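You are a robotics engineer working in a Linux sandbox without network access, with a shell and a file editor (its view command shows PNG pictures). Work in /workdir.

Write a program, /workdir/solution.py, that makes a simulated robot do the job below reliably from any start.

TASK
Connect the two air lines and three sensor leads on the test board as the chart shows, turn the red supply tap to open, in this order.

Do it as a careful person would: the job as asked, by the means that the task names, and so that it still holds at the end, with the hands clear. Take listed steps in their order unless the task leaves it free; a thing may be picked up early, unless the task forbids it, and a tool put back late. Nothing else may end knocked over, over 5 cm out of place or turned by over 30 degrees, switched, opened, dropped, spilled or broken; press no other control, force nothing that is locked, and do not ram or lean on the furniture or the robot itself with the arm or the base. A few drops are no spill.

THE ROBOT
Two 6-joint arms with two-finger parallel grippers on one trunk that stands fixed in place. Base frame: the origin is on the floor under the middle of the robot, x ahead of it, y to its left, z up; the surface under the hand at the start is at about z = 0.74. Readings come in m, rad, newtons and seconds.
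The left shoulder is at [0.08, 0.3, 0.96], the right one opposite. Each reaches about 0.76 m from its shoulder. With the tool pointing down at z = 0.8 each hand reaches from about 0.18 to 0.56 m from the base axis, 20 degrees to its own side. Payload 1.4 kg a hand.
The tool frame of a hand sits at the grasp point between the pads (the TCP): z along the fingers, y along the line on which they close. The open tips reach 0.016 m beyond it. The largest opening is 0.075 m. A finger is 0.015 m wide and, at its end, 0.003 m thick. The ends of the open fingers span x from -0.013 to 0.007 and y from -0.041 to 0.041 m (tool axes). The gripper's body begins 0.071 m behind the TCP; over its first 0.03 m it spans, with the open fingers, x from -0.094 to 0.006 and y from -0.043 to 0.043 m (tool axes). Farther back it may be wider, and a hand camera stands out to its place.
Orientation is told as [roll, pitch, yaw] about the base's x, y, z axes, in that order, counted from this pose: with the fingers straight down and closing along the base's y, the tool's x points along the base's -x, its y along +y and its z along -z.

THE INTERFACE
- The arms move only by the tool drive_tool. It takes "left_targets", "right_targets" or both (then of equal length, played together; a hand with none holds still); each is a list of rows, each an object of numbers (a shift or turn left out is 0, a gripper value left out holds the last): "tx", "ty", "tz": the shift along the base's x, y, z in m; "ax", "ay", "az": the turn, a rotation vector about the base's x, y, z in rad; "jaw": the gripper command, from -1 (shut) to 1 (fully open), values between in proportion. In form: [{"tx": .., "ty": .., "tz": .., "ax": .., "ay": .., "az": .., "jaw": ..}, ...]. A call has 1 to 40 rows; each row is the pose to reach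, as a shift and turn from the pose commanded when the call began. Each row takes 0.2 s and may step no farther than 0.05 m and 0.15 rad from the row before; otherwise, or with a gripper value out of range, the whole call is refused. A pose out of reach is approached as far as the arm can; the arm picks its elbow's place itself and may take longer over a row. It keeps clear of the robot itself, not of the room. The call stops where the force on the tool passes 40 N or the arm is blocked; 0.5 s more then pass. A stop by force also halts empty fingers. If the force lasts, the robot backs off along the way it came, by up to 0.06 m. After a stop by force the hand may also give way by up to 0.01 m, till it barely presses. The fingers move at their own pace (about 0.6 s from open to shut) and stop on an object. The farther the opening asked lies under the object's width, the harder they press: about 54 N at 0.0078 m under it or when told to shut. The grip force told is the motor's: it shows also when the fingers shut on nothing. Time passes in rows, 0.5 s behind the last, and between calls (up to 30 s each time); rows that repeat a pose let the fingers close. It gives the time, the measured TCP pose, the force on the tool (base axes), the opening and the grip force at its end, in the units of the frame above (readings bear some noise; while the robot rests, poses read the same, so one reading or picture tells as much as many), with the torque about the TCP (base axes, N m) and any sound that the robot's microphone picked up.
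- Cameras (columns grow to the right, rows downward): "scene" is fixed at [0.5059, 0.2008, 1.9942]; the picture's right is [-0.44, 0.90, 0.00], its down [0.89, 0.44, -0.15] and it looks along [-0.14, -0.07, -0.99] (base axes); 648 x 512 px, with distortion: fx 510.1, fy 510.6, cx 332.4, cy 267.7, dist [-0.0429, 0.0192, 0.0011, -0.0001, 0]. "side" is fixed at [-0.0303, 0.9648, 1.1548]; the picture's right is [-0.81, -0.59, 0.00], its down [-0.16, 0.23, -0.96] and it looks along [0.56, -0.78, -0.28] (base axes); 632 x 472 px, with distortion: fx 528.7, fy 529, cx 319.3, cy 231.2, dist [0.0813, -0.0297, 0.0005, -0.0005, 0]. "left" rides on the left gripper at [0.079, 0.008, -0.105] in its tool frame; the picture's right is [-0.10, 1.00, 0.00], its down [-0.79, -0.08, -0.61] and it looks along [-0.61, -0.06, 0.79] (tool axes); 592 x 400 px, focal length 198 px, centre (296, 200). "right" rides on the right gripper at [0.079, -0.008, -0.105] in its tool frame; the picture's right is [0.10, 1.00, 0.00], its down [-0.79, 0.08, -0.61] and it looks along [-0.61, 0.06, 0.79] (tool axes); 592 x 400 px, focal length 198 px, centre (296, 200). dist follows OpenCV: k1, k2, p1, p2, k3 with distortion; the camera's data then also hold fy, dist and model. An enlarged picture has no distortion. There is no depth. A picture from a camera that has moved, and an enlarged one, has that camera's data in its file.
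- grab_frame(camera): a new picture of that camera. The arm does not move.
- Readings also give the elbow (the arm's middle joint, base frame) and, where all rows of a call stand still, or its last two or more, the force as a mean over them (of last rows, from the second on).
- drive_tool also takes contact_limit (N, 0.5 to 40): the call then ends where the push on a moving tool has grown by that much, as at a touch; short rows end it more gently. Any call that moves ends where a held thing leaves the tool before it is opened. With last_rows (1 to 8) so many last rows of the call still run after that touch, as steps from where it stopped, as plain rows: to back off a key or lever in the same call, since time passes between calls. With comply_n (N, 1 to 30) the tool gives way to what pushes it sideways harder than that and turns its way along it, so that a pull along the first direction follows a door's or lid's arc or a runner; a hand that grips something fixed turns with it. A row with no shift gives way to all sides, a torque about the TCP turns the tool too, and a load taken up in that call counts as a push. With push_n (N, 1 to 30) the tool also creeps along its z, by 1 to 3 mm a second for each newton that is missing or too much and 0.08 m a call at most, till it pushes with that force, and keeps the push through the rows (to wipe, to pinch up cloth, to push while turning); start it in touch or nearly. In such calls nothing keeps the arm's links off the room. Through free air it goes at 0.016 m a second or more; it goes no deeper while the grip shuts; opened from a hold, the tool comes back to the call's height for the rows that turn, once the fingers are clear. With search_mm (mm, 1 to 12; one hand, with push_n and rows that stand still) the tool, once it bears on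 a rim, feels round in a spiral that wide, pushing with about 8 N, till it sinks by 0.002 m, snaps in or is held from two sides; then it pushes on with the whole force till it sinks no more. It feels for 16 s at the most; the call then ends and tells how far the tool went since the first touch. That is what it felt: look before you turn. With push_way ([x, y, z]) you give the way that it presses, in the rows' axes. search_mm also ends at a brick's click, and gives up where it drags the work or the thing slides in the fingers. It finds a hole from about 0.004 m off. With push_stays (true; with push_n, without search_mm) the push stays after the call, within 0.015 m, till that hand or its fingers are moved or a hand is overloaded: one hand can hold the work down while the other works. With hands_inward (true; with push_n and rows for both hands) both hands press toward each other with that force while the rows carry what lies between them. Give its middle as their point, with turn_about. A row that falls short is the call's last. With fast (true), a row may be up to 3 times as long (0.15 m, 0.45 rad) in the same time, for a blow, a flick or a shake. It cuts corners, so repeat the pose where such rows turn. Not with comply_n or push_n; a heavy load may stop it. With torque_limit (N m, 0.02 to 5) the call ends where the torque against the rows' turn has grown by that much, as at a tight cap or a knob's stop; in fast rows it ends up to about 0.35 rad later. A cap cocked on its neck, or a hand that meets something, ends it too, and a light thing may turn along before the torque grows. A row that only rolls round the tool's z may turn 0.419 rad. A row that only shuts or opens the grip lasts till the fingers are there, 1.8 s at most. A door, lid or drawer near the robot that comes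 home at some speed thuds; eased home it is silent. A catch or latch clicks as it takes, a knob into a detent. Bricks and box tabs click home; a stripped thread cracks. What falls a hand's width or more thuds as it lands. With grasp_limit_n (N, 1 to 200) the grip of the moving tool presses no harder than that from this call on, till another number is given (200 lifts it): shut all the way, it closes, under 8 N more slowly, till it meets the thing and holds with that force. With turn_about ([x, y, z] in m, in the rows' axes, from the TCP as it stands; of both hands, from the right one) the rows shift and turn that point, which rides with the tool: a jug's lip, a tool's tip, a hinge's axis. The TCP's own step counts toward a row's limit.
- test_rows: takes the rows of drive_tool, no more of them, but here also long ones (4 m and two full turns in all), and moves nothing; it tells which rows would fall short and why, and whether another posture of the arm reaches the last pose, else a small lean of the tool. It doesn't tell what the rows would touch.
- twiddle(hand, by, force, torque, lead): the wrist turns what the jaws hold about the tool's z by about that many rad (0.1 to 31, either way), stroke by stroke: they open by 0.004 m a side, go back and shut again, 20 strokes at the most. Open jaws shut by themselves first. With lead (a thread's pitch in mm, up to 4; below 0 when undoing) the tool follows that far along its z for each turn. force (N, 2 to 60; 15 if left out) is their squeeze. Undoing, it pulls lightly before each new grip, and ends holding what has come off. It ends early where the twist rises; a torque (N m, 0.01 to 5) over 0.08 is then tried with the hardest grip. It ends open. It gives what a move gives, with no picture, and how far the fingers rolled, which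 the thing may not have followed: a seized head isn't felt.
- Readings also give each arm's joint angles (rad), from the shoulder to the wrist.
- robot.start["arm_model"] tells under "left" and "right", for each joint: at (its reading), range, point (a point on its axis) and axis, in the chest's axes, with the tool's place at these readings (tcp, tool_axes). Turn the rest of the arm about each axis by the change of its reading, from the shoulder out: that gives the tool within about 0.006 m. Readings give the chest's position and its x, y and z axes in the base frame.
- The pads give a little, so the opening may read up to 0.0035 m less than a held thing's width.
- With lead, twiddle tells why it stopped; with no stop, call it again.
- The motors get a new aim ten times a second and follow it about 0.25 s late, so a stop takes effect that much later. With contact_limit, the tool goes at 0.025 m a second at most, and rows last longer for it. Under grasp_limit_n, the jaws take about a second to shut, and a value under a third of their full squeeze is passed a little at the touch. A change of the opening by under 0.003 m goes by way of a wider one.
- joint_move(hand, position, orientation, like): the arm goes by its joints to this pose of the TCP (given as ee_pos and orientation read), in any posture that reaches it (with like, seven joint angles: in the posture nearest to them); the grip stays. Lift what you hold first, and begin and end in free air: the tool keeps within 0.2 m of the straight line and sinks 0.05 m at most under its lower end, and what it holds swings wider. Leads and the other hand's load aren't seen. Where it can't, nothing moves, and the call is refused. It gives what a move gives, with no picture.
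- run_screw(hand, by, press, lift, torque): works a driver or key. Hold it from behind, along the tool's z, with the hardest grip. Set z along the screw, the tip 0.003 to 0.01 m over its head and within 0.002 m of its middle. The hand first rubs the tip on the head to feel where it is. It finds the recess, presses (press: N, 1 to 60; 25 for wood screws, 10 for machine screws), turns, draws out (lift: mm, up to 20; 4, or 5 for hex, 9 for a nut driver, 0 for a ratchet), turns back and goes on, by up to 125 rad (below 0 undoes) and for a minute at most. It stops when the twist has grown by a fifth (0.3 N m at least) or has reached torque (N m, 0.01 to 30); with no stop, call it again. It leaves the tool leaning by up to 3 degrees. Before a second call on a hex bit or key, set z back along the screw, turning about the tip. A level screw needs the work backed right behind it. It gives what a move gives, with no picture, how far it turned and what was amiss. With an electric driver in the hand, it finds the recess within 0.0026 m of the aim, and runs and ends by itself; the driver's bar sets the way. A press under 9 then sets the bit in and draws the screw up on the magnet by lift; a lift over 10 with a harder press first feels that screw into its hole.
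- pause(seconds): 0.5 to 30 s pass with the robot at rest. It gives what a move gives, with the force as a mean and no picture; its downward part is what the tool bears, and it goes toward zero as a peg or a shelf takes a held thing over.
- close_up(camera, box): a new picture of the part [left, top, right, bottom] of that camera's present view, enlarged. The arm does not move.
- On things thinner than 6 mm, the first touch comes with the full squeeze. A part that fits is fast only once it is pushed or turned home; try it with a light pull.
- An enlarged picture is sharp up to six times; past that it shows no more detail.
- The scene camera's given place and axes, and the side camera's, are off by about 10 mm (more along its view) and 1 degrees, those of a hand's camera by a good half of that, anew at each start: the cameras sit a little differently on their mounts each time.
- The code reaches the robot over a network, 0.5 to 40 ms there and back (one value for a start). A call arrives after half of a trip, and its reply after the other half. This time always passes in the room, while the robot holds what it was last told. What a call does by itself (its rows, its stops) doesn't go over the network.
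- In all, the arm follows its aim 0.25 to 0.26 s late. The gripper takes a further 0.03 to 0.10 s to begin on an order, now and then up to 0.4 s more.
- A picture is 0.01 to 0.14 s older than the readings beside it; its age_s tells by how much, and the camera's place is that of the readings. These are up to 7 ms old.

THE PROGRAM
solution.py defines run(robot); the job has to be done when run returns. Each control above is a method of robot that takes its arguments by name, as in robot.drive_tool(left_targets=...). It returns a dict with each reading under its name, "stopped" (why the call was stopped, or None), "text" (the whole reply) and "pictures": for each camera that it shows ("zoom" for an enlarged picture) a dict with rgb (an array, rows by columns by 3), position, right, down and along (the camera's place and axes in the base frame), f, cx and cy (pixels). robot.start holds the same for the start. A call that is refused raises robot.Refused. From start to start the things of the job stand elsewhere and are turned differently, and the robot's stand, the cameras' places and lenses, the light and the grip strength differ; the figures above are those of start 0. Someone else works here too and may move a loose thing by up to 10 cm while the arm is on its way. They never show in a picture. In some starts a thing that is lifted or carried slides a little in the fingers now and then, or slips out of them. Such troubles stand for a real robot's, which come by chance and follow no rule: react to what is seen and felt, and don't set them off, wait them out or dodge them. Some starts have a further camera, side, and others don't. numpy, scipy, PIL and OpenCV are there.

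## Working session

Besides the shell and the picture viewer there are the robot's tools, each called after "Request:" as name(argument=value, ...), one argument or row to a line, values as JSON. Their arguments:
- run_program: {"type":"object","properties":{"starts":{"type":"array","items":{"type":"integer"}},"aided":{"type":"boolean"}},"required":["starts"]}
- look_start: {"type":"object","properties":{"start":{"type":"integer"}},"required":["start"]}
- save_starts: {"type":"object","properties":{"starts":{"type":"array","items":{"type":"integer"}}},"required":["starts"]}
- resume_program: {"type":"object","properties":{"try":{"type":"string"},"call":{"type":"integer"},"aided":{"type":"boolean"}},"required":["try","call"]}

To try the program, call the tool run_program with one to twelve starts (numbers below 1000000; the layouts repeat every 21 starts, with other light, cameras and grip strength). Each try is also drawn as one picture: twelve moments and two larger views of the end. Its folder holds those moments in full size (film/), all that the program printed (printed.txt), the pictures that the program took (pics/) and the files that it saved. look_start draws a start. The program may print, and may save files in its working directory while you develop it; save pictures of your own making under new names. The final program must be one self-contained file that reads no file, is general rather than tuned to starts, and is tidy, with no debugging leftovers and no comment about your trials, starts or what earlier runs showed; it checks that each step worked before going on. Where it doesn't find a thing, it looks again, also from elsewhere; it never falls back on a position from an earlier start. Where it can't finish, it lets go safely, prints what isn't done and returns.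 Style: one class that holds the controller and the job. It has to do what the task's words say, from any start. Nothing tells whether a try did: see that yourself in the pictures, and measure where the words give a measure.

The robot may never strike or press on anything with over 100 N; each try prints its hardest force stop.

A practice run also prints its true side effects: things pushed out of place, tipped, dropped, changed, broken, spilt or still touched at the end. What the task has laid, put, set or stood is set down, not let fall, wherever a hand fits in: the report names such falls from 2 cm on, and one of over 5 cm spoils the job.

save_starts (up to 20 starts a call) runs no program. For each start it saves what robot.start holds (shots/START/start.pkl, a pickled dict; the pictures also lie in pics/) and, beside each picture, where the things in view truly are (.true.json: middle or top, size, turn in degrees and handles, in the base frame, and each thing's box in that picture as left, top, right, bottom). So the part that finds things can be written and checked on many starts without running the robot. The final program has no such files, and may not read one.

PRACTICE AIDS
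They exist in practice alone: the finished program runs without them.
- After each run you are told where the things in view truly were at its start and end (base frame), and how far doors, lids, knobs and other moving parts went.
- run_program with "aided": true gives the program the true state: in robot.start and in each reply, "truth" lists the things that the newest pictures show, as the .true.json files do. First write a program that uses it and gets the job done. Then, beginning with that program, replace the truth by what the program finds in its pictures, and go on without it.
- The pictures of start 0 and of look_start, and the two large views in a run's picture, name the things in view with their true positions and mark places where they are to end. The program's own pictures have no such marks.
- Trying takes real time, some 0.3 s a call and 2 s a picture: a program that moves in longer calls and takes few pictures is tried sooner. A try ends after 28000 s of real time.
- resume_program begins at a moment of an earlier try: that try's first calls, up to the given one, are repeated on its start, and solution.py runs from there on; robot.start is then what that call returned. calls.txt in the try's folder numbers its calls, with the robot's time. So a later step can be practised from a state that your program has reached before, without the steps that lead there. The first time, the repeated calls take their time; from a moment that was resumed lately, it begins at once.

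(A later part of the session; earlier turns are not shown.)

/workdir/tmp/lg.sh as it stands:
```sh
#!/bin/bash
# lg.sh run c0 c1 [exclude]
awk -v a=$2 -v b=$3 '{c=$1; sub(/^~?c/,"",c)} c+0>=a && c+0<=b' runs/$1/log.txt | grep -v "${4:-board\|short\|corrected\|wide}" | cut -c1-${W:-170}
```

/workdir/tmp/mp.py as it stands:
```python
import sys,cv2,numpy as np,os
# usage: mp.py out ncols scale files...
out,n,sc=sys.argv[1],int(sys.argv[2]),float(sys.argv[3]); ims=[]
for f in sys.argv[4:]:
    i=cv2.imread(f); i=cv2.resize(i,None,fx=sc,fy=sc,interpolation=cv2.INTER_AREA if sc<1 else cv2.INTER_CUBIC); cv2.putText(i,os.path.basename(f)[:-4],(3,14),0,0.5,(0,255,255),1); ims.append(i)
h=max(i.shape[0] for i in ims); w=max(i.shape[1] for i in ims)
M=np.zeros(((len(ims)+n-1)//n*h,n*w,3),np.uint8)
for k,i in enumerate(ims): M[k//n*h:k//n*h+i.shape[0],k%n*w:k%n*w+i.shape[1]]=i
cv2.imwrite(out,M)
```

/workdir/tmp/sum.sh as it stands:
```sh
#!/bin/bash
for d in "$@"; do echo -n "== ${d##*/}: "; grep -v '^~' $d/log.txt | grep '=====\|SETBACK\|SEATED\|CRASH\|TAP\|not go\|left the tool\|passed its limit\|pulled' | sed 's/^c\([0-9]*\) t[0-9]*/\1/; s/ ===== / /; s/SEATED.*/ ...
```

Request:
run_program(
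  starts=[4,6,11,16,18,20,35,40],
  aided=true,
)

```text
start 4: the program ran to its end; ended at 774 s after 443 calls; force stops 0; side effects: none; picture: runs/032_start4/film.png
truly, at the start (base frame, m): blue air line middle [0.276, 0.385, 0.744]; blue air plug middle [0.399, 0.404, 0.747], turned -93.0 degrees; blue air plug middle [0.396, 0.355, 0.747], turned -93.0 degrees; red air line middle [0.407, 0.531, 0.744]; red air plug middle [0.522, 0.577, 0.747], turned -80.0 degrees; red air plug middle [0.531, 0.527, 0.747], turned -80.0 degrees; yellow sensor lead middle [0.304, -0.284, 0.743]; yellow sensor plug middle [0.408, -0.221, 0.747], turned -70.0 degrees; yellow sensor plug middle [0.425, -0.268, 0.747], turned -70.0 degrees; green sensor lead middle [0.403, -0.313, 0.744]; green sensor plug middle [0.525, -0.307, 0.747], turned -99.0 degrees; green sensor plug middle [0.516, -0.357, 0.747], turned -100.0 degrees; grey sensor lead middle [0.544, -0.376, 0.743]; grey sensor plug middle [0.65, -0.339, 0.747], turned -130.0 degrees; grey sensor plug middle [0.618, -0.377, 0.747], turned -130.0 degrees; red supply tap middle [0.494, 0.215, 0.834], turned to 0.0 degrees (shut 0.0, open 90.0)
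truly, at the end (base frame, m): blue air line middle [0.317, 0.27, 0.763]; blue air plug middle [0.436, 0.299, 0.782], turned -90.0 degrees; blue air plug middle [0.436, 0.241, 0.782], turned -90.0 degrees; red air line middle [0.321, 0.27, 0.767]; red air plug middle [0.436, 0.351, 0.782], turned -90.0 degrees; red air plug middle [0.436, 0.189, 0.782], turned -90.0 degrees; yellow sensor lead middle [0.35, 0.021, 0.766]; yellow sensor plug middle [0.433, -0.095, 0.781], turned -92.0 degrees; yellow sensor plug middle [0.433, 0.126, 0.782], turned -89.0 degrees; green sensor lead middle [0.34, 0.032, 0.771]; green sensor plug middle [0.433, -0.04, 0.782], turned 89.0 degrees; green sensor plug middle [0.433, 0.075, 0.782], turned 91.0 degrees; grey sensor lead middle [0.348, -0.06, 0.766]; grey sensor plug middle [0.433, -0.152, 0.782], turned -90.0 degrees; grey sensor plug middle [0.433, 0.024, 0.783], turned -90.0 degrees; red supply tap middle [0.494, 0.215, 0.834], turned to 90.0 degrees (shut 0.0, open 90.0)
truly, parts that move: red supply tap turns from 0 (shut) to 90 (open) degrees: 0 at the start, 0 to 90 on the way, 90 at the end

start 6: the program ran to its end; ended at 1121 s after 659 calls; force stops 0; side effects: none; picture: runs/032_start6/film.png
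truly, at the start (base frame, m): blue air line middle [0.512, 0.325, 0.784]; blue air plug middle [0.605, 0.38, 0.748], turned -72.0 degrees; blue air plug middle [0.618, 0.331, 0.747], turned -70.0 degrees; red air line middle [0.425, 0.466, 0.744]; red air plug middle [0.544, 0.501, 0.747], turned -85.0 degrees; red air plug middle [0.548, 0.451, 0.747], turned -85.0 degrees; yellow sensor lead middle [0.487, -0.28, 0.743]; yellow sensor plug middle [0.597, -0.317, 0.747], turned -107.0 degrees; green sensor lead middle [0.374, -0.395, 0.743]; green sensor plug middle [0.491, -0.361, 0.747], turned -85.0 degrees; green sensor plug middle [0.495, -0.411, 0.747], turned -85.0 degrees; grey sensor lead middle [0.274, -0.567, 0.743]; grey sensor plug middle [0.38, -0.507, 0.747], turned -73.0 degrees; grey sensor plug middle [0.394, -0.555, 0.747], turned -73.0 degrees; red supply tap middle [0.494, 0.165, 0.834], turned to 0.0 degrees (shut 0.0, open 90.0)
truly, at the end (base frame, m): blue air line middle [0.316, 0.222, 0.777]; blue air plug middle [0.436, 0.249, 0.782], turned -90.0 degrees; blue air plug middle [0.436, 0.191, 0.782], turned -90.0 degrees; red air line middle [0.32, 0.218, 0.777]; red air plug middle [0.436, 0.301, 0.782], turned -90.0 degrees; red air plug middle [0.436, 0.139, 0.782], turned -90.0 degrees; yellow sensor lead middle [0.334, -0.036, 0.769]; yellow sensor plug middle [0.433, -0.146, 0.781], turned -90.0 degrees; yellow sensor plug middle [0.434, 0.076, 0.782], turned -90.0 degrees; green sensor lead middle [0.334, -0.027, 0.765]; green sensor plug middle [0.433, -0.09, 0.781], turned -91.0 degrees; green sensor plug middle [0.433, 0.025, 0.782], turned -90.0 degrees; grey sensor lead middle [0.341, -0.112, 0.766]; grey sensor plug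 middle [0.433, -0.202, 0.782], turned -90.0 degrees; grey sensor plug middle [0.433, -0.026, 0.782], turned -90.0 degrees; red supply tap middle [0.494, 0.165, 0.834], turned to 90.0 degrees (shut 0.0, open 90.0)
truly, parts that move: red supply tap turns from 0 (shut) to 90 (open) degrees: 0 at the start, 0 to 90 on the way, 90 at the end

start 11: the program ran to its end; ended at 810 s after 489 calls; force stops 0; side effects: none; picture: runs/032_start11/film.png
truly, at the start (base frame, m): blue air line middle [0.452, 0.37, 0.744]; blue air plug middle [0.556, 0.415, 0.747], turned -63.0 degrees; blue air plug middle [0.579, 0.37, 0.747], turned -65.0 degrees; red air line middle [0.419, 0.569, 0.744]; red air plug middle [0.541, 0.585, 0.747], turned -94.0 degrees; red air plug middle [0.537, 0.535, 0.747], turned -94.0 degrees; yellow sensor lead middle [0.492, -0.311, 0.744]; yellow sensor plug middle [0.615, -0.297, 0.747], turned -103.0 degrees; yellow sensor plug middle [0.604, -0.346, 0.747], turned -103.0 degrees; green sensor lead middle [0.407, -0.291, 0.743]; green sensor plug middle [0.527, -0.278, 0.747], turned -96.0 degrees; green sensor plug middle [0.523, -0.328, 0.747], turned -96.0 degrees; grey sensor lead middle [0.524, -0.432, 0.743]; grey sensor plug middle [0.639, -0.47, 0.747], turned -120.0 degrees; grey sensor plug middle [0.614, -0.513, 0.747], turned -120.0 degrees; red supply tap middle [0.494, 0.165, 0.834], turned to 0.0 degrees (shut 0.0, open 90.0)
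truly, at the end (base frame, m): blue air line middle [0.323, 0.248, 0.767]; blue air plug middle [0.436, 0.249, 0.782], turned -90.0 degrees; blue air plug middle [0.436, 0.191, 0.782], turned -90.0 degrees; red air line middle [0.321, 0.22, 0.762]; red air plug middle [0.436, 0.301, 0.782], turned -90.0 degrees; red air plug middle [0.436, 0.139, 0.782], turned -90.0 degrees; yellow sensor lead middle [0.351, -0.036, 0.765]; yellow sensor plug middle [0.433, -0.146, 0.782], turned -91.0 degrees; yellow sensor plug middle [0.433, 0.076, 0.782], turned -90.0 degrees; green sensor lead middle [0.329, -0.038, 0.765]; green sensor plug middle [0.433, -0.09, 0.782], turned -91.0 degrees; green sensor plug middle [0.433, 0.025, 0.782], turned -90.0 degrees; grey sensor lead middle [0.342, -0.112, 0.766]; grey sensor plug middle [0.433, -0.202, 0.782], turned -90.0 degrees; grey sensor plug middle [0.433, -0.026, 0.782], turned -90.0 degrees; red supply tap middle [0.494, 0.165, 0.834], turned to 90.0 degrees (shut 0.0, open 90.0)
truly, parts that move: red supply tap turns from 0 (shut) to 90 (open) degrees: 0 at the start, 0 to 90 on the way, 90 at the end

start 16: the program ran to its end; ended at 747 s after 441 calls; force stops 0; side effects: none; picture: runs/032_start16/film.png
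truly, at the start (base frame, m): blue air line middle [0.374, 0.587, 0.744]; blue air plug middle [0.487, 0.538, 0.747], turned -125.0 degrees; blue air plug middle [0.459, 0.497, 0.747], turned -125.0 degrees; red air line middle [0.507, 0.503, 0.748]; red air plug middle [0.619, 0.55, 0.747], turned -77.0 degrees; red air plug middle [0.63, 0.501, 0.747], turned -77.0 degrees; yellow sensor lead middle [0.474, -0.256, 0.743]; yellow sensor plug middle [0.579, -0.21, 0.747], turned -67.0 degrees; yellow sensor plug middle [0.599, -0.255, 0.747], turned -67.0 degrees; green sensor lead middle [0.4, -0.318, 0.743]; green sensor plug middle [0.519, -0.294, 0.747], turned -91.0 degrees; green sensor plug middle [0.518, -0.344, 0.747], turned -91.0 degrees; grey sensor lead middle [0.437, -0.43, 0.743]; grey sensor plug middle [0.551, -0.387, 0.747], turned -82.0 degrees; grey sensor plug middle [0.558, -0.437, 0.747], turned -82.0 degrees; red supply tap middle [0.494, 0.265, 0.834], turned to 0.0 degrees (shut 0.0, open 90.0)
truly, at the end (base frame, m): blue air line middle [0.317, 0.319, 0.764]; blue air plug middle [0.436, 0.349, 0.782], turned -91.0 degrees; blue air plug middle [0.436, 0.291, 0.782], turned -90.0 degrees; red air line middle [0.321, 0.321, 0.763]; red air plug middle [0.436, 0.401, 0.782], turned -89.0 degrees; red air plug middle [0.436, 0.239, 0.782], turned -90.0 degrees; yellow sensor lead middle [0.36, 0.067, 0.767]; yellow sensor plug middle [0.433, -0.046, 0.782], turned -91.0 degrees; yellow sensor plug middle [0.433, 0.176, 0.782], turned -89.0 degrees; green sensor lead middle [0.329, 0.065, 0.763]; green sensor plug middle [0.433, 0.01, 0.782], turned -90.0 degrees; green sensor plug middle [0.433, 0.125, 0.782], turned -89.0 degrees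; grey sensor lead middle [0.341, -0.012, 0.765]; grey sensor plug middle [0.433, -0.102, 0.782], turned -91.0 degrees; grey sensor plug middle [0.433, 0.074, 0.782], turned -90.0 degrees; red supply tap middle [0.494, 0.265, 0.834], turned to 90.0 degrees (shut 0.0, open 90.0)
truly, parts that move: red supply tap turns from 0 (shut) to 90 (open) degrees: 0 at the start, 0 to 90 on the way, 90 at the end

start 18: the program ran to its end; ended at 2549 s after 1934 calls; force stops 0; side effects: none; picture: runs/032_start18/film.png
truly, at the start (base frame, m): blue air line middle [0.555, 0.428, 0.744]; blue air plug middle [0.649, 0.415, 0.747], turned -77.0 degrees; blue air plug middle [0.66, 0.366, 0.747], turned -78.0 degrees; red air line middle [0.514, 0.588, 0.744]; red air plug middle [0.634, 0.617, 0.747], turned -88.0 degrees; red air plug middle [0.636, 0.567, 0.747], turned -88.0 degrees; yellow sensor lead middle [0.427, -0.252, 0.743]; yellow sensor plug middle [0.547, -0.239, 0.747], turned -96.0 degrees; yellow sensor plug middle [0.543, -0.288, 0.747], turned -96.0 degrees; green sensor lead middle [0.331, -0.442, 0.743]; green sensor plug middle [0.412, -0.351, 0.747], turned -53.0 degrees; green sensor plug middle [0.442, -0.391, 0.747], turned -53.0 degrees; grey sensor lead middle [0.536, -0.448, 0.743]; grey sensor plug middle [0.63, -0.371, 0.747], turned -63.0 degrees; grey sensor plug middle [0.653, -0.416, 0.747], turned -63.0 degrees; red supply tap middle [0.544, 0.215, 0.834], turned to 0.0 degrees (shut 0.0, open 90.0)
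truly, at the end (base frame, m): blue air line middle [0.395, 0.327, 0.774]; blue air plug middle [0.486, 0.299, 0.782], turned -90.0 degrees; blue air plug middle [0.486, 0.241, 0.782], turned -91.0 degrees; red air line middle [0.371, 0.271, 0.762]; red air plug middle [0.486, 0.351, 0.782], turned -90.0 degrees; red air plug middle [0.486, 0.19, 0.782], turned -91.0 degrees; yellow sensor lead middle [0.365, 0.005, 0.753]; yellow sensor plug middle [0.483, -0.04, 0.782], turned -90.0 degrees; yellow sensor plug middle [0.432, 0.118, 0.748], turned -46.0 degrees; green sensor lead middle [0.367, -0.065, 0.748]; green sensor plug middle [0.459, 0.063, 0.748], turned -55.0 degrees; green sensor plug middle [0.476, -0.186, 0.748], turned -128.0 degrees; grey sensor lead middle [0.321, -0.238, 0.743]; grey sensor plug middle [0.437, -0.198, 0.747], turned -94.0 degrees; grey sensor plug middle [0.437, -0.31, 0.748], turned -114.0 degrees; red supply tap middle [0.544, 0.215, 0.834], turned to 0.0 degrees (shut 0.0, open 90.0)
truly, parts that move: red supply tap turns from 0 (shut) to 90 (open) degrees: 0 at the start, 0 to 0 on the way, 0 at the end

start 20: the program ran to its end; ended at 867 s after 524 calls; force stops 0; side effects: none; picture: runs/032_start20/film.png
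truly, at the start (base frame, m): blue air line middle [0.291, 0.394, 0.745]; blue air plug middle [0.407, 0.357, 0.748], turned -119.0 degrees; blue air plug middle [0.391, 0.325, 0.747], turned -114.0 degrees; red air line middle [0.41, 0.422, 0.744]; red air plug middle [0.523, 0.471, 0.747], turned -78.0 degrees; red air plug middle [0.534, 0.422, 0.747], turned -79.0 degrees; yellow sensor lead middle [0.536, -0.257, 0.743]; yellow sensor plug middle [0.638, -0.193, 0.747], turned -102.0 degrees; yellow sensor plug middle [0.627, -0.242, 0.747], turned -102.0 degrees; green sensor lead middle [0.505, -0.431, 0.743]; green sensor plug middle [0.599, -0.354, 0.747], turned -62.0 degrees; green sensor plug middle [0.622, -0.398, 0.747], turned -62.0 degrees; grey sensor lead middle [0.329, -0.517, 0.743]; grey sensor plug middle [0.448, -0.497, 0.747], turned -93.0 degrees; grey sensor plug middle [0.446, -0.547, 0.747], turned -93.0 degrees; red supply tap middle [0.494, 0.165, 0.834], turned to 0.0 degrees (shut 0.0, open 90.0)
truly, at the end (base frame, m): blue air line middle [0.317, 0.219, 0.763]; blue air plug middle [0.436, 0.249, 0.782], turned -90.0 degrees; blue air plug middle [0.436, 0.191, 0.782], turned -90.0 degrees; red air line middle [0.321, 0.219, 0.766]; red air plug middle [0.436, 0.301, 0.782], turned -90.0 degrees; red air plug middle [0.436, 0.139, 0.782], turned -90.0 degrees; yellow sensor lead middle [0.331, -0.044, 0.767]; yellow sensor plug middle [0.433, 0.076, 0.783], turned -88.0 degrees; yellow sensor plug middle [0.433, -0.146, 0.782], turned -92.0 degrees; green sensor lead middle [0.33, -0.033, 0.761]; green sensor plug middle [0.433, -0.09, 0.782], turned -91.0 degrees; green sensor plug middle [0.433, 0.025, 0.782], turned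 -89.0 degrees; grey sensor lead middle [0.341, -0.112, 0.763]; grey sensor plug middle [0.433, -0.202, 0.782], turned -91.0 degrees; grey sensor plug middle [0.433, -0.026, 0.782], turned -90.0 degrees; red supply tap middle [0.494, 0.165, 0.834], turned to 90.0 degrees (shut 0.0, open 90.0)
truly, parts that move: red supply tap turns from 0 (shut) to 90 (open) degrees: 0 at the start, 0 to 90 on the way, 90 at the end

start 35: the program ran to its end; ended at 1109 s after 748 calls; force stops 0; side effects: none; picture: runs/032_start35/film.png
truly, at the start (base frame, m): blue air line middle [0.432, 0.545, 0.744]; blue air plug middle [0.556, 0.54, 0.747], turned -104.0 degrees; blue air plug middle [0.544, 0.492, 0.747], turned -104.0 degrees; red air line middle [0.48, 0.729, 0.743]; red air plug middle [0.592, 0.676, 0.747], turned -127.0 degrees; red air plug middle [0.562, 0.636, 0.747], turned -127.0 degrees; yellow sensor lead middle [0.484, -0.108, 0.784]; yellow sensor plug middle [0.579, -0.153, 0.747], turned -124.0 degrees; yellow sensor plug middle [0.551, -0.195, 0.747], turned -124.0 degrees; green sensor lead middle [0.46, -0.324, 0.743]; green sensor plug middle [0.579, -0.3, 0.747], turned -90.0 degrees; green sensor plug middle [0.579, -0.35, 0.747], turned -90.0 degrees; grey sensor lead middle [0.505, -0.501, 0.743]; grey sensor plug middle [0.595, -0.421, 0.747], turned -61.0 degrees; grey sensor plug middle [0.62, -0.464, 0.747], turned -61.0 degrees; red supply tap middle [0.494, 0.265, 0.834], turned to 0.0 degrees (shut 0.0, open 90.0)
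truly, at the end (base frame, m): blue air line middle [0.317, 0.32, 0.762]; blue air plug middle [0.436, 0.349, 0.782], turned -90.0 degrees; blue air plug middle [0.436, 0.291, 0.782], turned -90.0 degrees; red air line middle [0.321, 0.319, 0.767]; red air plug middle [0.436, 0.401, 0.782], turned -90.0 degrees; red air plug middle [0.436, 0.239, 0.782], turned -90.0 degrees; yellow sensor lead middle [0.328, 0.072, 0.771]; yellow sensor plug middle [0.433, 0.176, 0.783], turned -90.0 degrees; yellow sensor plug middle [0.433, -0.045, 0.782], turned -91.0 degrees; green sensor lead middle [0.33, 0.065, 0.762]; green sensor plug middle [0.433, 0.01, 0.782], turned -91.0 degrees; green sensor plug middle [0.433, 0.125, 0.782], turned -89.0 degrees; grey sensor lead middle [0.341, -0.012, 0.765]; grey sensor plug middle [0.433, -0.102, 0.782], turned -90.0 degrees; grey sensor plug middle [0.433, 0.074, 0.782], turned -90.0 degrees; red supply tap middle [0.494, 0.265, 0.834], turned to 90.0 degrees (shut 0.0, open 90.0)
truly, parts that move: red supply tap turns from 0 (shut) to 90 (open) degrees: 0 at the start, 0 to 90 on the way, 90 at the end

start 40: the program ran to its end; ended at 813 s after 468 calls; force stops 0; side effects: none; picture: runs/032_start40/film.png
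truly, at the start (base frame, m): blue air line middle [0.511, 0.508, 0.746]; blue air plug middle [0.609, 0.449, 0.75], turned 69.0 degrees; blue air plug middle [0.585, 0.413, 0.748], turned 33.0 degrees; red air line middle [0.524, 0.49, 0.753]; red air plug middle [0.601, 0.585, 0.748], turned -48.0 degrees; red air plug middle [0.626, 0.555, 0.748], turned -47.0 degrees; yellow sensor lead middle [0.537, -0.227, 0.78]; yellow sensor plug middle [0.641, -0.205, 0.747], turned -92.0 degrees; yellow sensor plug middle [0.639, -0.255, 0.747], turned -93.0 degrees; green sensor lead middle [0.278, -0.338, 0.743]; green sensor plug middle [0.398, -0.319, 0.747], turned -93.0 degrees; green sensor plug middle [0.396, -0.369, 0.747], turned -93.0 degrees; grey sensor lead middle [0.507, -0.568, 0.743]; grey sensor plug middle [0.614, -0.511, 0.747], turned -74.0 degrees; grey sensor plug middle [0.628, -0.56, 0.747], turned -74.0 degrees; red supply tap middle [0.494, 0.165, 0.834], turned to 0.0 degrees (shut 0.0, open 90.0)
truly, at the end (base frame, m): blue air line middle [0.317, 0.219, 0.764]; blue air plug middle [0.436, 0.249, 0.782], turned -90.0 degrees; blue air plug middle [0.436, 0.191, 0.782], turned -89.0 degrees; red air line middle [0.321, 0.221, 0.762]; red air plug middle [0.436, 0.301, 0.782], turned -90.0 degrees; red air plug middle [0.436, 0.139, 0.782], turned -90.0 degrees; yellow sensor lead middle [0.364, -0.005, 0.782]; yellow sensor plug middle [0.433, -0.145, 0.781], turned -92.0 degrees; yellow sensor plug middle [0.433, 0.076, 0.782], turned -90.0 degrees; green sensor lead middle [0.33, -0.033, 0.76]; green sensor plug middle [0.433, -0.09, 0.781], turned -91.0 degrees; green sensor plug middle [0.433, 0.025, 0.782], turned -90.0 degrees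; grey sensor lead middle [0.342, -0.111, 0.764]; grey sensor plug middle [0.433, -0.202, 0.782], turned -91.0 degrees; grey sensor plug middle [0.433, -0.026, 0.782], turned -91.0 degrees; red supply tap middle [0.494, 0.165, 0.834], turned to 90.0 degrees (shut 0.0, open 90.0)
truly, parts that move: red supply tap turns from 0 (shut) to 90 (open) degrees: 0 at the start, 0 to 90 on the way, 90 at the end
```

```bash
cd /workdir && tmp/sum.sh runs/032_start*; python3 tmp/presses.py runs/032_*
```

```text
== 032_start11: 35 B [512 539] -3  H;65 SHUT [327 299] 52 ;108 A [553 364] 25 [0.18 0.06]  H;113 SETBACK the blue plug is not where it was;125 OPEN [531 408] 27 [0.26 0.00] inward H;163 A [289 117] -45 inward;198 |;236 JAW [611 -303] -13  H;268 X1 [362 -368] -57 ;300 CAP [522 -285] -3  H;345 X2 [350 -281] -43 ;386 END [634 -473] -30  H;422 X3 [376 -359] -32 ;463 |;489 TAP True; presses: 1 1 0 1 1 1 1 1 1 1 1
== 032_start16: 34 B [619 496] 12  H;66 SHUT [324 410] 62 ;91 A [449 504] -35 [0.31 0.01]  H;126 OPEN [326 438] 54 ;167 |;203 JAW [574 -213] 24  H;240 X1 [359 -231] -38 ;269 CAP [506 -293] 1  H;303 X2 [357 -205] -53 ;331 END [532 -397] 6  H;373 X3 [356 -280] -43 ;415 |;441 TAP True; presses: 1 1 1 1 1 1 1 1 1 1
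== 032_start18: 35 B [630 577 750] 3  H;81 SHUT [386 352] 59 ;116 OPEN [643 421] 14 [0.00 0.01] inward H;124 (left hand): the held thing left the tool);125 SETBACK the fingers do not hold the blue lead;132 OPEN [622 420] 0 inward H;178 A [362 210] -35 [0.51 0.00] inward;217 |;254 JAW [526 -256] -9  H;283 SETBACK socket JAW is not to be seen;321 JAW [429 -75] 15  H;394 SETBACK socket JAW is not to be seen;421 JAW [440 -49] 19  H;473 X1 [479 -261] -38 ;518 pulled 24.8 [18.1 7.2 10.8]  ((483 -40 782 -1) (458 159 763 -6));538 pulled 36.1 [31.4 5.7 10.4]  ((483 -40 782 -1) (463 147 780 -5));538 SETBACK the yellow plug does not go home in this grip;556 X1 [432 84 752] 37 ;580 pulled 33.2 [22.8 7.2 10.7]  ((483 -40 782 -1) (464 148 765 -6));580 SETBACK the yellow plug does not go home in this grip;598 X1 [428 79 751] 38 ;606 SETBACK socket X1 is not to be seen;620 CAP [377 -386 750] 34  H;837 SETBACK the green plug did not latch in CAP;851 CAP [444 1] 5  H;1080 SETBACK the green plug did not latch in CAP;1098 CAP [408 14 750] 32  H;1148 SETBACK the green plug does not go home in this grip;1185 CAP [419 -134] 5  H;1232 SETBACK the green plug does not go home in this grip;1246 CAP [416 -172] -6  H;1491 SETBACK the green plug did not latch in CAP;1503 END [610 -435 750] 15 [0.00 0.73]  H;1704 SETBACK the grey plug did not latch in END;1717 END [417 -126] 6  H;1925 SETBACK the grey plug did not latch in END;1933 |;1934 TAP False; presses: 1 1 0 1 1 0 1 1 2 1 0 7 7 1 1 7 7 7
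== 032_start20: 33 A [369 334] -24 [0.17 0.00]  H;69 OPEN [299 363] 65 ;106 B [511 422] 11  H;140 SHUT [308 323] 47 ;175 |;211 CAP [577 -367] 28  H;242 X2 [315 -283] -54 ;278 END [423 -502] -1  H;309 X3 [358 -423] -50 ;358 JAW [604 -242] -11 inward H;397 X1 [306 15] 109 [0.14 0.07] inward;433 SETBACK the yellow plug does not go home in this grip;449 X1 [344 47] 53 inward;498 |;524 TAP True; presses: 1 1 1 1 1 1 1 1 1 1 1
== 032_start35: 35 A [512 505] -12 [0.22 0.05]  H;64 OPEN [311 450] 58 ;94 B [534 658 750] -36  H;129 SHUT [318 423] 50 ;181 |;215 CAP [575 -294] 0  H;260 X2 [366 -213] -54 ;292 JAW [549 -181] -33 inward H;327 X1 [371 66] 60 inward;372 pulled 23 [17.0 4.7 11.3]  ((409 163 767 29) (433 -45 782 -1));429 pulled 24.5 [5.8 -3.3 0.4]  ((427 174 789 23) (433 -45 782 -1));467 pulled 23 [5.4 -3.0 0.6]  ((428 175 788 21) (433 -45 782 -1));503 pulled 23 [5.4 -3.1 0.3]  ((428 175 788 21) (433 -45 782 -1));575 SETBACK the yellow plug did not latch in X1;593 X1 [359 139] 45 inward;638 END [594 -449] 17 [0.00 0.11]  H;683 X3 [386 -281] -40 ;722 |;748 TAP True; presses: 1 1 1 1 1 1 1 7 1 1 1
== 032_start4: 30 OPEN [376 405] -2 [0.03 0.00] inward H;71 A [311 129] -61 inward;100 B [509 527] 10  H;135 SHUT [318 371] 50 ;176 |;210 JAW [409 -228] 19  H;248 X1 [361 -299] -51 ;279 CAP [537 -292] -23 [0.00 0.71]  H;313 X2 [342 -194] -76 ;345 END [654 -332] -39  H;378 X3 [392 -350] -103 ;417 |;443 TAP True; presses: 1 1 1 1 1 1 1 1 1 1
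== 032_start40: 34 B [604 539 751] 42  H;66 SHUT [347 272] 39 ;72 (left hand): the held thing left the tool);73 SETBACK the fingers do not hold the red lead;81 SHUT [356 283] 40 ;108 OPEN [553 462] -83 [0.01 0.00] inward H;152 A [288 91] -64 inward;193 |;228 CAP [376 -322] -2  H;259 X2 [350 -303] -49 ;292 JAW [621 -208] -1 [0.04 0.00]  H;324 X1 [333 -350] -71 ;352 END [591 -523] 16  H;397 X3 [384 -424] -42 ;442 |;468 TAP True; presses: 1 0 1 1 1 1 1 1 1 1 1
== 032_start6: 35 B [540 458] 5  H;62 SHUT [336 301] 58 ;97 OPEN [598 383] 19 [0.04 0.00] inward H;154 UNPLUG OPEN [28.0 0.0 0.0] ((436 249 782 0) (262 209 534 257));163 pulled 37.5 [38.2 -0.9 0.5] snappop ((398 252 780 1) (237 209 503 240));197 A [270 269] -79 ;199 SETBACK the blue plug is not where it was;221 A [270 269] -79 ;223 SETBACK the blue plug is not where it was;236 UNPLUG OPEN [28.0 0.0 0.0] ((436 249 782 -1) (263 248 748 -80));245 pulled 37.5 [37.9 -2.2 -0.7] snappop ((399 253 781 1) (305 146 749 -47));299 UNPLUG OPEN [28.0 0.0 0.0] ((436 249 782 0) (260 215 533 254));308 pulled 37.5 [36.9 -0.8 0.1] snappop ((399 252 780 1) (250 213 506 241));348 A [296 205] -79 ;381 |;414 CAP [472 -368] 4  H;448 X2 [368 -313] -49 ;479 JAW [594 -269] -16  H;511 X1 [366 -383] -57 ;539 END [359 -517] 17  H;584 X3 [349 -432] -55 ;626 |;631 SETBACK socket A is not to be seen;659 TAP True; presses: 1 1 1 1 0 0 1 1 1 1 1 1 1 1 1
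SHUT first 8 ok 8 by force [0, 8, 0, 0] mean tips 3.2 err [ 1.6 -0.8 -1.6]
OPEN first 11 ok 11 by force [0, 10, 1, 0] mean tips 3.2 err [ 0.3 -0.4 -0.7]
A first 8 ok 8 by force [0, 5, 3, 0] mean tips 2.2 err [ 0.7  0.4 -1.1]
B first 8 ok 8 by force [0, 7, 1, 0] mean tips 2.4 err [-0.1 -0.1 -1. ]
X1 first 11 ok 7 by force [0, 7, 0, 11] mean tips 3.8 err [ 0.9 -0.3 -1.5]
X2 first 7 ok 7 by force [0, 7, 0, 0] mean tips 2.7 err [ 1.5 -0.5 -1.5]
X3 first 7 ok 7 by force [0, 7, 0, 0] mean tips 2.6 err [ 0.5 -0.8 -1.1]
CAP first 12 ok 7 by force [0, 7, 0, 23] mean tips 5.4 err [ 0.4 -1.4 -0.9]
JAW first 9 ok 8 by force [0, 8, 0, 1] mean tips 3.7 err [ 0.7 -1.3 -0.8]
END first 9 ok 7 by force [0, 7, 0, 14] mean tips 4.7 err [ 1.4 -2.1 -0.2]
```

```bash
cd /workdir && W=150 tmp/lg.sh 032_start18 217 325 'short\|wide\|found\|sight' | head -70; sed -n '/^def guess_board/,/^def plug_edges/p' src/b_vis.py
```

```text
c217 t351 SEATED (A B OPEN SHUT)
c221 t355 calibrate right ([-8.0 8.1 11.1] [10.3 2.6 -4.0])
c226 t360 calibrate right ([10.1 2.7 -3.9] [10.5 2.6 -4.3])
c230 t364<91> board 82 0.22 [-26.2 23.3 -1.2] [-0.7 0.8 3.8]
c231 t364<92> board 229 0.564 [-15.5 9.5 5.7] [4.3 2.0 -3.8]
c231 t364 corrected 1 [0.0 0.1 0.1 0.4 2.8 -0.7 1.4 -0.7 -0.4] [527 270 784] -3.73 [0.00 0.00 0.04 0.19 0.12 0.00]
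c233 t367<93> board 114 0.432 [-14.0 -4.4 4.0] [1.3 0.0 -4.1]
c233 t367 corrected 1 [0.0 0.1 0.1 0.4 2.8 -0.7 1.4 -0.7 -0.4] [527 270 784] -3.77 [0.00 0.00 0.04 0.18 0.11 0.00]
c236 t372<94> board 63 0.268 [5.6 -31.2 10.2] [1.8 -3.0 -3.9]
c236 t372 corrected 1 [0.0 0.1 0.1 0.4 2.8 -0.7 1.4 -0.7 -0.4] [527 270 784] -3.78 [0.00 0.00 0.04 0.18 0.11 0.00]
c239 t376<95> board 167 0.607 [2.9 4.1 1.8] [1.9 1.4 -2.2]
c239 t376 corrected 2 [0.0 0.3 0.0 2.7 3.6 0.3 0.3 -2.9 0.3] [527 260 783] -4.78 [0.2 0.5 0.3 1.6 1.6 0.9]
c241 t378<96> board 40 0.126 [19.2 -14.6 15.0] [-1.7 0.1 -2.4]
c241 t378 corrected 2 [0.0 0.2 0.0 2.8 3.7 0.4 0.3 -2.9 0.3] [528 259 783] -4.9 [0.2 0.5 0.3 1.6 1.6 0.9]
c243 t382<97> board 109 0.673 [-7.6 -1.3 5.5] [3.0 -0.9 -4.1]
c243 t382 corrected 3 [0.0 -0.1 -0.4 2.9 6.2 0.2 -0.4 -0.6 1.7] [538 250 787] -6.08 [1.3 1.1 0.5 1.5 1.3 1.1]
c246 t386<98> board 192 0.6 [-1.1 1.5 1.8] [1.2 0.1 -6.8]
c246 t386 corrected 4 [-0.0 -0.1 -0.5 3.3 6.0 -0.3 -0.4 -1.0 1.5] [534 250 787] -5.69 [1.2 0.8 0.5 1.7 1.1 1.2]
c252 t390 plans 1 [0.00 0.00 0.00 0.00 0.00 0.00 0.00 0.00 0.00] ((yellow 236 [0.00 0.00] (0 [28.0 0.0 0.0])) (yellow 183 [0.00 0.00] (0 [28.0 0.0 0.0
c254 t394 ===== yellow JAW [526 -256 749] -9.54 [0.00 0.00]  hoist 
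c258 t398<108> grip miss [-1.4 1.6 -0.1] 0.531 0.875 750 [-0.3 -0.3 3.0]
~c259 t400 hold 13.5
c259 t400 hoist [452 -374 751] 0.0158
c261 t414 carried ((554 -226 1350 8) (544 -246 925 190))
c261 t414 aloft (((554 -226 1350 8) (544 -246 925 190)) ((412 -351 747 37) (442 -391 747 37)) ((643 -403 747 17) (653 -417 747 25)))
c262 t420 carried ((478 -352 1258 0) (442 -378 838 183))
c265 t438 carried ((449 -35 795 -1) (443 -276 748 -50))
c266 t438<109> board 107 0.554 [-0.85 1.34 -0.02] [0.6 1.0 -5.4]
c268 t440<110> held [6.4 0.0 9.8] 27.6 was [6.4 -0.0 9.9] 27.2 0.311 0.812 13.4
c269 t440<111> board 106 0.541 [0.08 -1.48 -0.64] [0.9 1.8 -5.0]
c271 t442<112> board 104 0.525 [0.16 0.64 0.34] [0.8 1.8 -5.2]
c271 t442 tip [-3.9 -1.3 -0.7] [0.43 -0.34]
c274 t445<113> board 107 0.557 [0.58 -0.98 -0.38] [0.7 1.6 -5.1]
c274 t445 tip [-3.1 1.1 0.5] [0.26 -0.46]
c277 t447<114> board 104 0.539 [0.04 0.42 -0.12] [0.8 1.7 -5.1]
c277 t447 tip [-2.2 1.1 0.4] [0.38 0.00]
c280 t450<115> board 102 0.531 [0.08 -0.26 -0.24] [1.1 1.9 -4.7]
c280 t450 tip [-2.5 1.4 0.5] [0.08 0.03]
c282 t451<116> held [6.4 -0.0 9.8] 27.6 was [6.4 0.0 9.8] 27.6 0.31 0.812 13.5
c283 t451<117> board 95 0.492 [0.3 0.5 1.6] [1.1 2.1 -4.8]
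c283 t451<118> board 96 0.495 [0.1 0.7 1.6] [1.1 2.0 -5.0]
c283 t451 SETBACK socket JAW is not to be seen
c283 t451 rest [429 -74 756] 0
c283 t451 lane 0 2 0.5
c284 t456 carried ((445 -58 771 4) (444 -274 748 -44))
c289 t464 corrected 6 [0.0 -0.0 -0.5 3.7 6.6 -0.0 -0.6 -1.6 1.6] [535 247 787] -6 [1.2 0.7 0.3 1.6 1.4 1.0]
c319 t490 plans 7 [0.00 0.00 0.00 0.00 0.00 0.00 0.00 0.00 0.00] ((yellow 137 [0.16 0.00] (0 [28.0 0.0 0.0])) (yellow 209 [0.00 0.00] (0 [28.0 0.0 0.0
c321 t496 ===== yellow JAW [429 -75 749] 15.4 [0.00 0.00]  hoist 
c325 t500<134> grip miss [0.1 -2.4 -0.5] 0.706 0.903 750 [-0.3 0.3 2.7]
def guess_board(view):
    """Rough poses of the board from its blue valve, turned toward the orange sensors or square on."""
    level = TABLE_Z + SOCKET_HEIGHT
    guesses = []
    for valve in solid_patches(view, "blue", level + 20 * MM)[:2]:
        sensors = [point for point in solid_patches(view, "orange", level + 20 * MM) if 0.2 < length(point - valve) < 0.45]
        yaws = [bearing(valve - sensors[0]) - np.pi / 2] if sensors else []
        for yaw in sorted(yaws + [0.0], key=lambda a: abs(a) < 8 * DEG and a != 0):
            guesses.append((np.r_[valve[:2], level] - 14 * MM * heading(yaw), turn(yaw * Z)))
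    return guesses


def fit_board(view, origin, axes, near, doubt, filled):
    """Pose of the board, from a guess that is good to about doubt at the board's point near."""
    edges = board_edges((view.eye - origin) @ axes, filled)
    pivot = origin + axes @ near
    depth = depth_of(view, pivot)
    per_mm = view.f / depth * MM

    def pose(params):
        turned = turn(params[3:]) @ axes
        return pivot + params[:3] - turned @ near, turned

    def model(params):
        return placed(edges, *pose(params))

    start = np.zeros(6)
    if doubt > 2 * MM:
        trials = [np.r_[(pivot - view.eye) * farther, 0, 0, 0] for farther in (-doubt / depth / 2, 0, doubt / depth / 2)]
        if doubt > 25 * MM:
            trials = [np.r_[t[:3], roll * view.axes[2] + yaw * view.axes[1]] for t in trials
                      for roll in (-3 * DEG, 0, 3 * DEG) for yaw in (-3 * DEG, 0, 3 * DEG)]
        found = [best_shift(view, model(t), doubt / MM * per_mm, max(1, round(per_mm))) for t in trials]
        best = int(np.argmax([votes for votes, _ in found]))
        start = trials[best]
        start[:3] += found[best][1] * depth_of(view, pivot + start[:3]) / view.f @ view.axes[:2]
    spread = np.array([20 * MM] * 3 + [(5 if doubt > 25 * MM else 2) * DEG] * 3)
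    reaches = [max(2.0, mm * per_mm) for mm in (3, 2.5, 2, 1.5, 1, 0.7, 0.7)]
    fit = fit_edges(view, view.rgb, model, spread, reaches, start)
    fit.origin, fit.axes = pose(fit.params)
    fit.edges = model(fit.params)  #dbg
    return fit


# ------------------------------------------------------------------------------------- plugs

def plug_edges(view, colour, rear, axis, behind):
```

```bash
cd /workdir && python3 tmp/mp.py tmp/o.png 3 0.8 runs/032_start18/d09[1-6]*.jpg; grep -h "corrected [4-7] " runs/0{26,28,32}_start*/log.txt | grep -v '^~' | awk '{print}' | cut -c1-150 | awk 'NR%3==0' | tail -22
```

```text
c377 t549 corrected 7 [-0.00 0.63 -0.34 1.35 1.37 0.75 -0.39 -1.07 0.48] [448 266 782] 0.0801 [0.59 0.74 0.84 0.57 0.37 0.39]
c20 t26 corrected 6 [0.0 -0.3 0.5 1.8 0.1 -0.6 -0.2 -0.5 0.2] [441 166 783] 0.146 [0.86 0.70 0.36 0.52 0.72 0.26]
c216 t346 corrected 5 [0.0 -0.2 -0.0 -2.3 2.8 3.0 0.0 -0.5 1.7] [463 161 781] 0.0765 [0.56 0.34 0.22 0.41 0.74 0.37]
c16 t19 corrected 4 [-0.00 -0.16 -0.05 -1.41 -1.30 0.52 0.30 -1.05 -0.56] [457 261 782] 0.567 [0.50 0.52 0.17 0.81 0.68 0.46]
c23 t29 corrected 7 [0.00 -0.01 -0.11 -1.01 -0.96 1.29 1.02 -1.30 0.62] [456 261 781] 0.0678 [1.17 0.68 0.73 0.82 0.60 0.64]
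c187 t309 corrected 6 [-0.0 0.4 -0.5 -1.6 -0.6 0.7 0.3 -1.1 1.0] [458 271 783] 0.261 [0.30 0.49 0.83 0.69 0.28 0.47]
c18 t23 corrected 5 [-0.0 -0.3 0.1 -2.4 2.2 0.6 -0.4 -0.8 -0.3] [512 223 782] 1.67 [0.50 0.53 0.90 1.05 0.26 0.49]
c246 t386 corrected 4 [-0.0 -0.1 -0.5 3.3 6.0 -0.3 -0.4 -1.0 1.5] [534 250 787] -5.69 [1.2 0.8 0.5 1.7 1.1 1.2]
c467 t718 corrected 7 [0.0 -0.0 -0.5 3.7 6.8 0.2 -0.6 -1.7 1.7] [536 246 787] -6.18 [1.15 0.68 0.31 1.49 1.29 0.91]
c20 t24 corrected 6 [0.00 -0.28 0.16 1.05 0.91 -0.10 0.40 -0.41 -0.51] [446 168 784] 0.522 [0.79 0.39 0.25 0.41 0.72 0.26]
c193 t313 corrected 5 [-0.0 0.1 0.4 1.9 0.6 -3.2 0.1 -0.7 -1.8] [440 164 783] 0.438 [0.37 0.74 0.58 0.75 0.64 0.28]
c16 t21 corrected 4 [0.0 0.1 0.2 2.6 2.2 0.5 -0.7 -0.6 -0.3] [439 272 782] 1.82 [0.36 0.59 0.70 0.45 0.62 0.29]
c23 t32 corrected 6 [-0.0 -0.0 0.1 2.7 2.5 0.3 -0.3 -0.3 -0.0] [439 273 783] 1.29 [0.71 0.64 0.63 0.49 1.08 0.23]
c201 t327 corrected 6 [0.0 0.5 -0.3 -2.7 -1.4 -1.8 0.0 -0.7 -0.4] [458 273 781] 0.625 [0.24 0.57 0.85 0.53 0.24 0.38]
c18 t21 corrected 5 [-0.0 -0.2 0.1 0.9 0.5 1.9 -0.1 -1.4 -0.6] [446 216 783] 0.65 [0.90 0.66 0.29 0.67 0.80 0.30]
c192 t317 corrected 4 [0.0 -0.1 -0.2 -3.2 0.7 -0.6 0.5 -0.9 -0.4] [468 216 782] -0.0909 [0.29 0.31 0.39 0.30 0.35 0.45]
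c199 t327 corrected 7 [-0.0 -0.0 -0.3 -3.1 0.4 -0.8 0.4 -1.2 -0.2] [466 216 781] -0.0147 [0.25 0.45 0.40 0.41 0.31 0.38]
c20 t26 corrected 6 [0.0 -0.2 0.6 2.6 -1.4 -0.2 -0.0 -0.5 -0.4] [435 160 784] -0.359 [0.7 0.7 0.3 0.6 1.8 0.3]
c211 t359 corrected 5 [-0.0 -0.0 0.3 1.5 1.0 -0.8 0.0 -0.9 -0.8] [444 165 783] 0.348 [0.30 0.75 0.41 0.58 0.65 0.39]
c16 t21 corrected 4 [-0.0 -0.2 0.0 -2.8 2.2 2.3 0.1 -0.6 -1.2] [464 168 781] 0.88 [0.8 0.4 0.1 0.3 2.3 0.2]
c23 t31 corrected 7 [0.0 -0.4 0.4 -2.8 2.4 2.0 0.4 -0.6 -1.3] [462 170 781] 0.542 [0.6 0.6 0.4 0.5 1.7 0.4]
c401 t674 corrected 6 [0.00 -0.06 0.04 0.64 1.36 1.25 -0.44 -0.62 1.20] [449 164 783] 0.115 [0.40 0.64 0.43 0.58 0.66 0.36]
```

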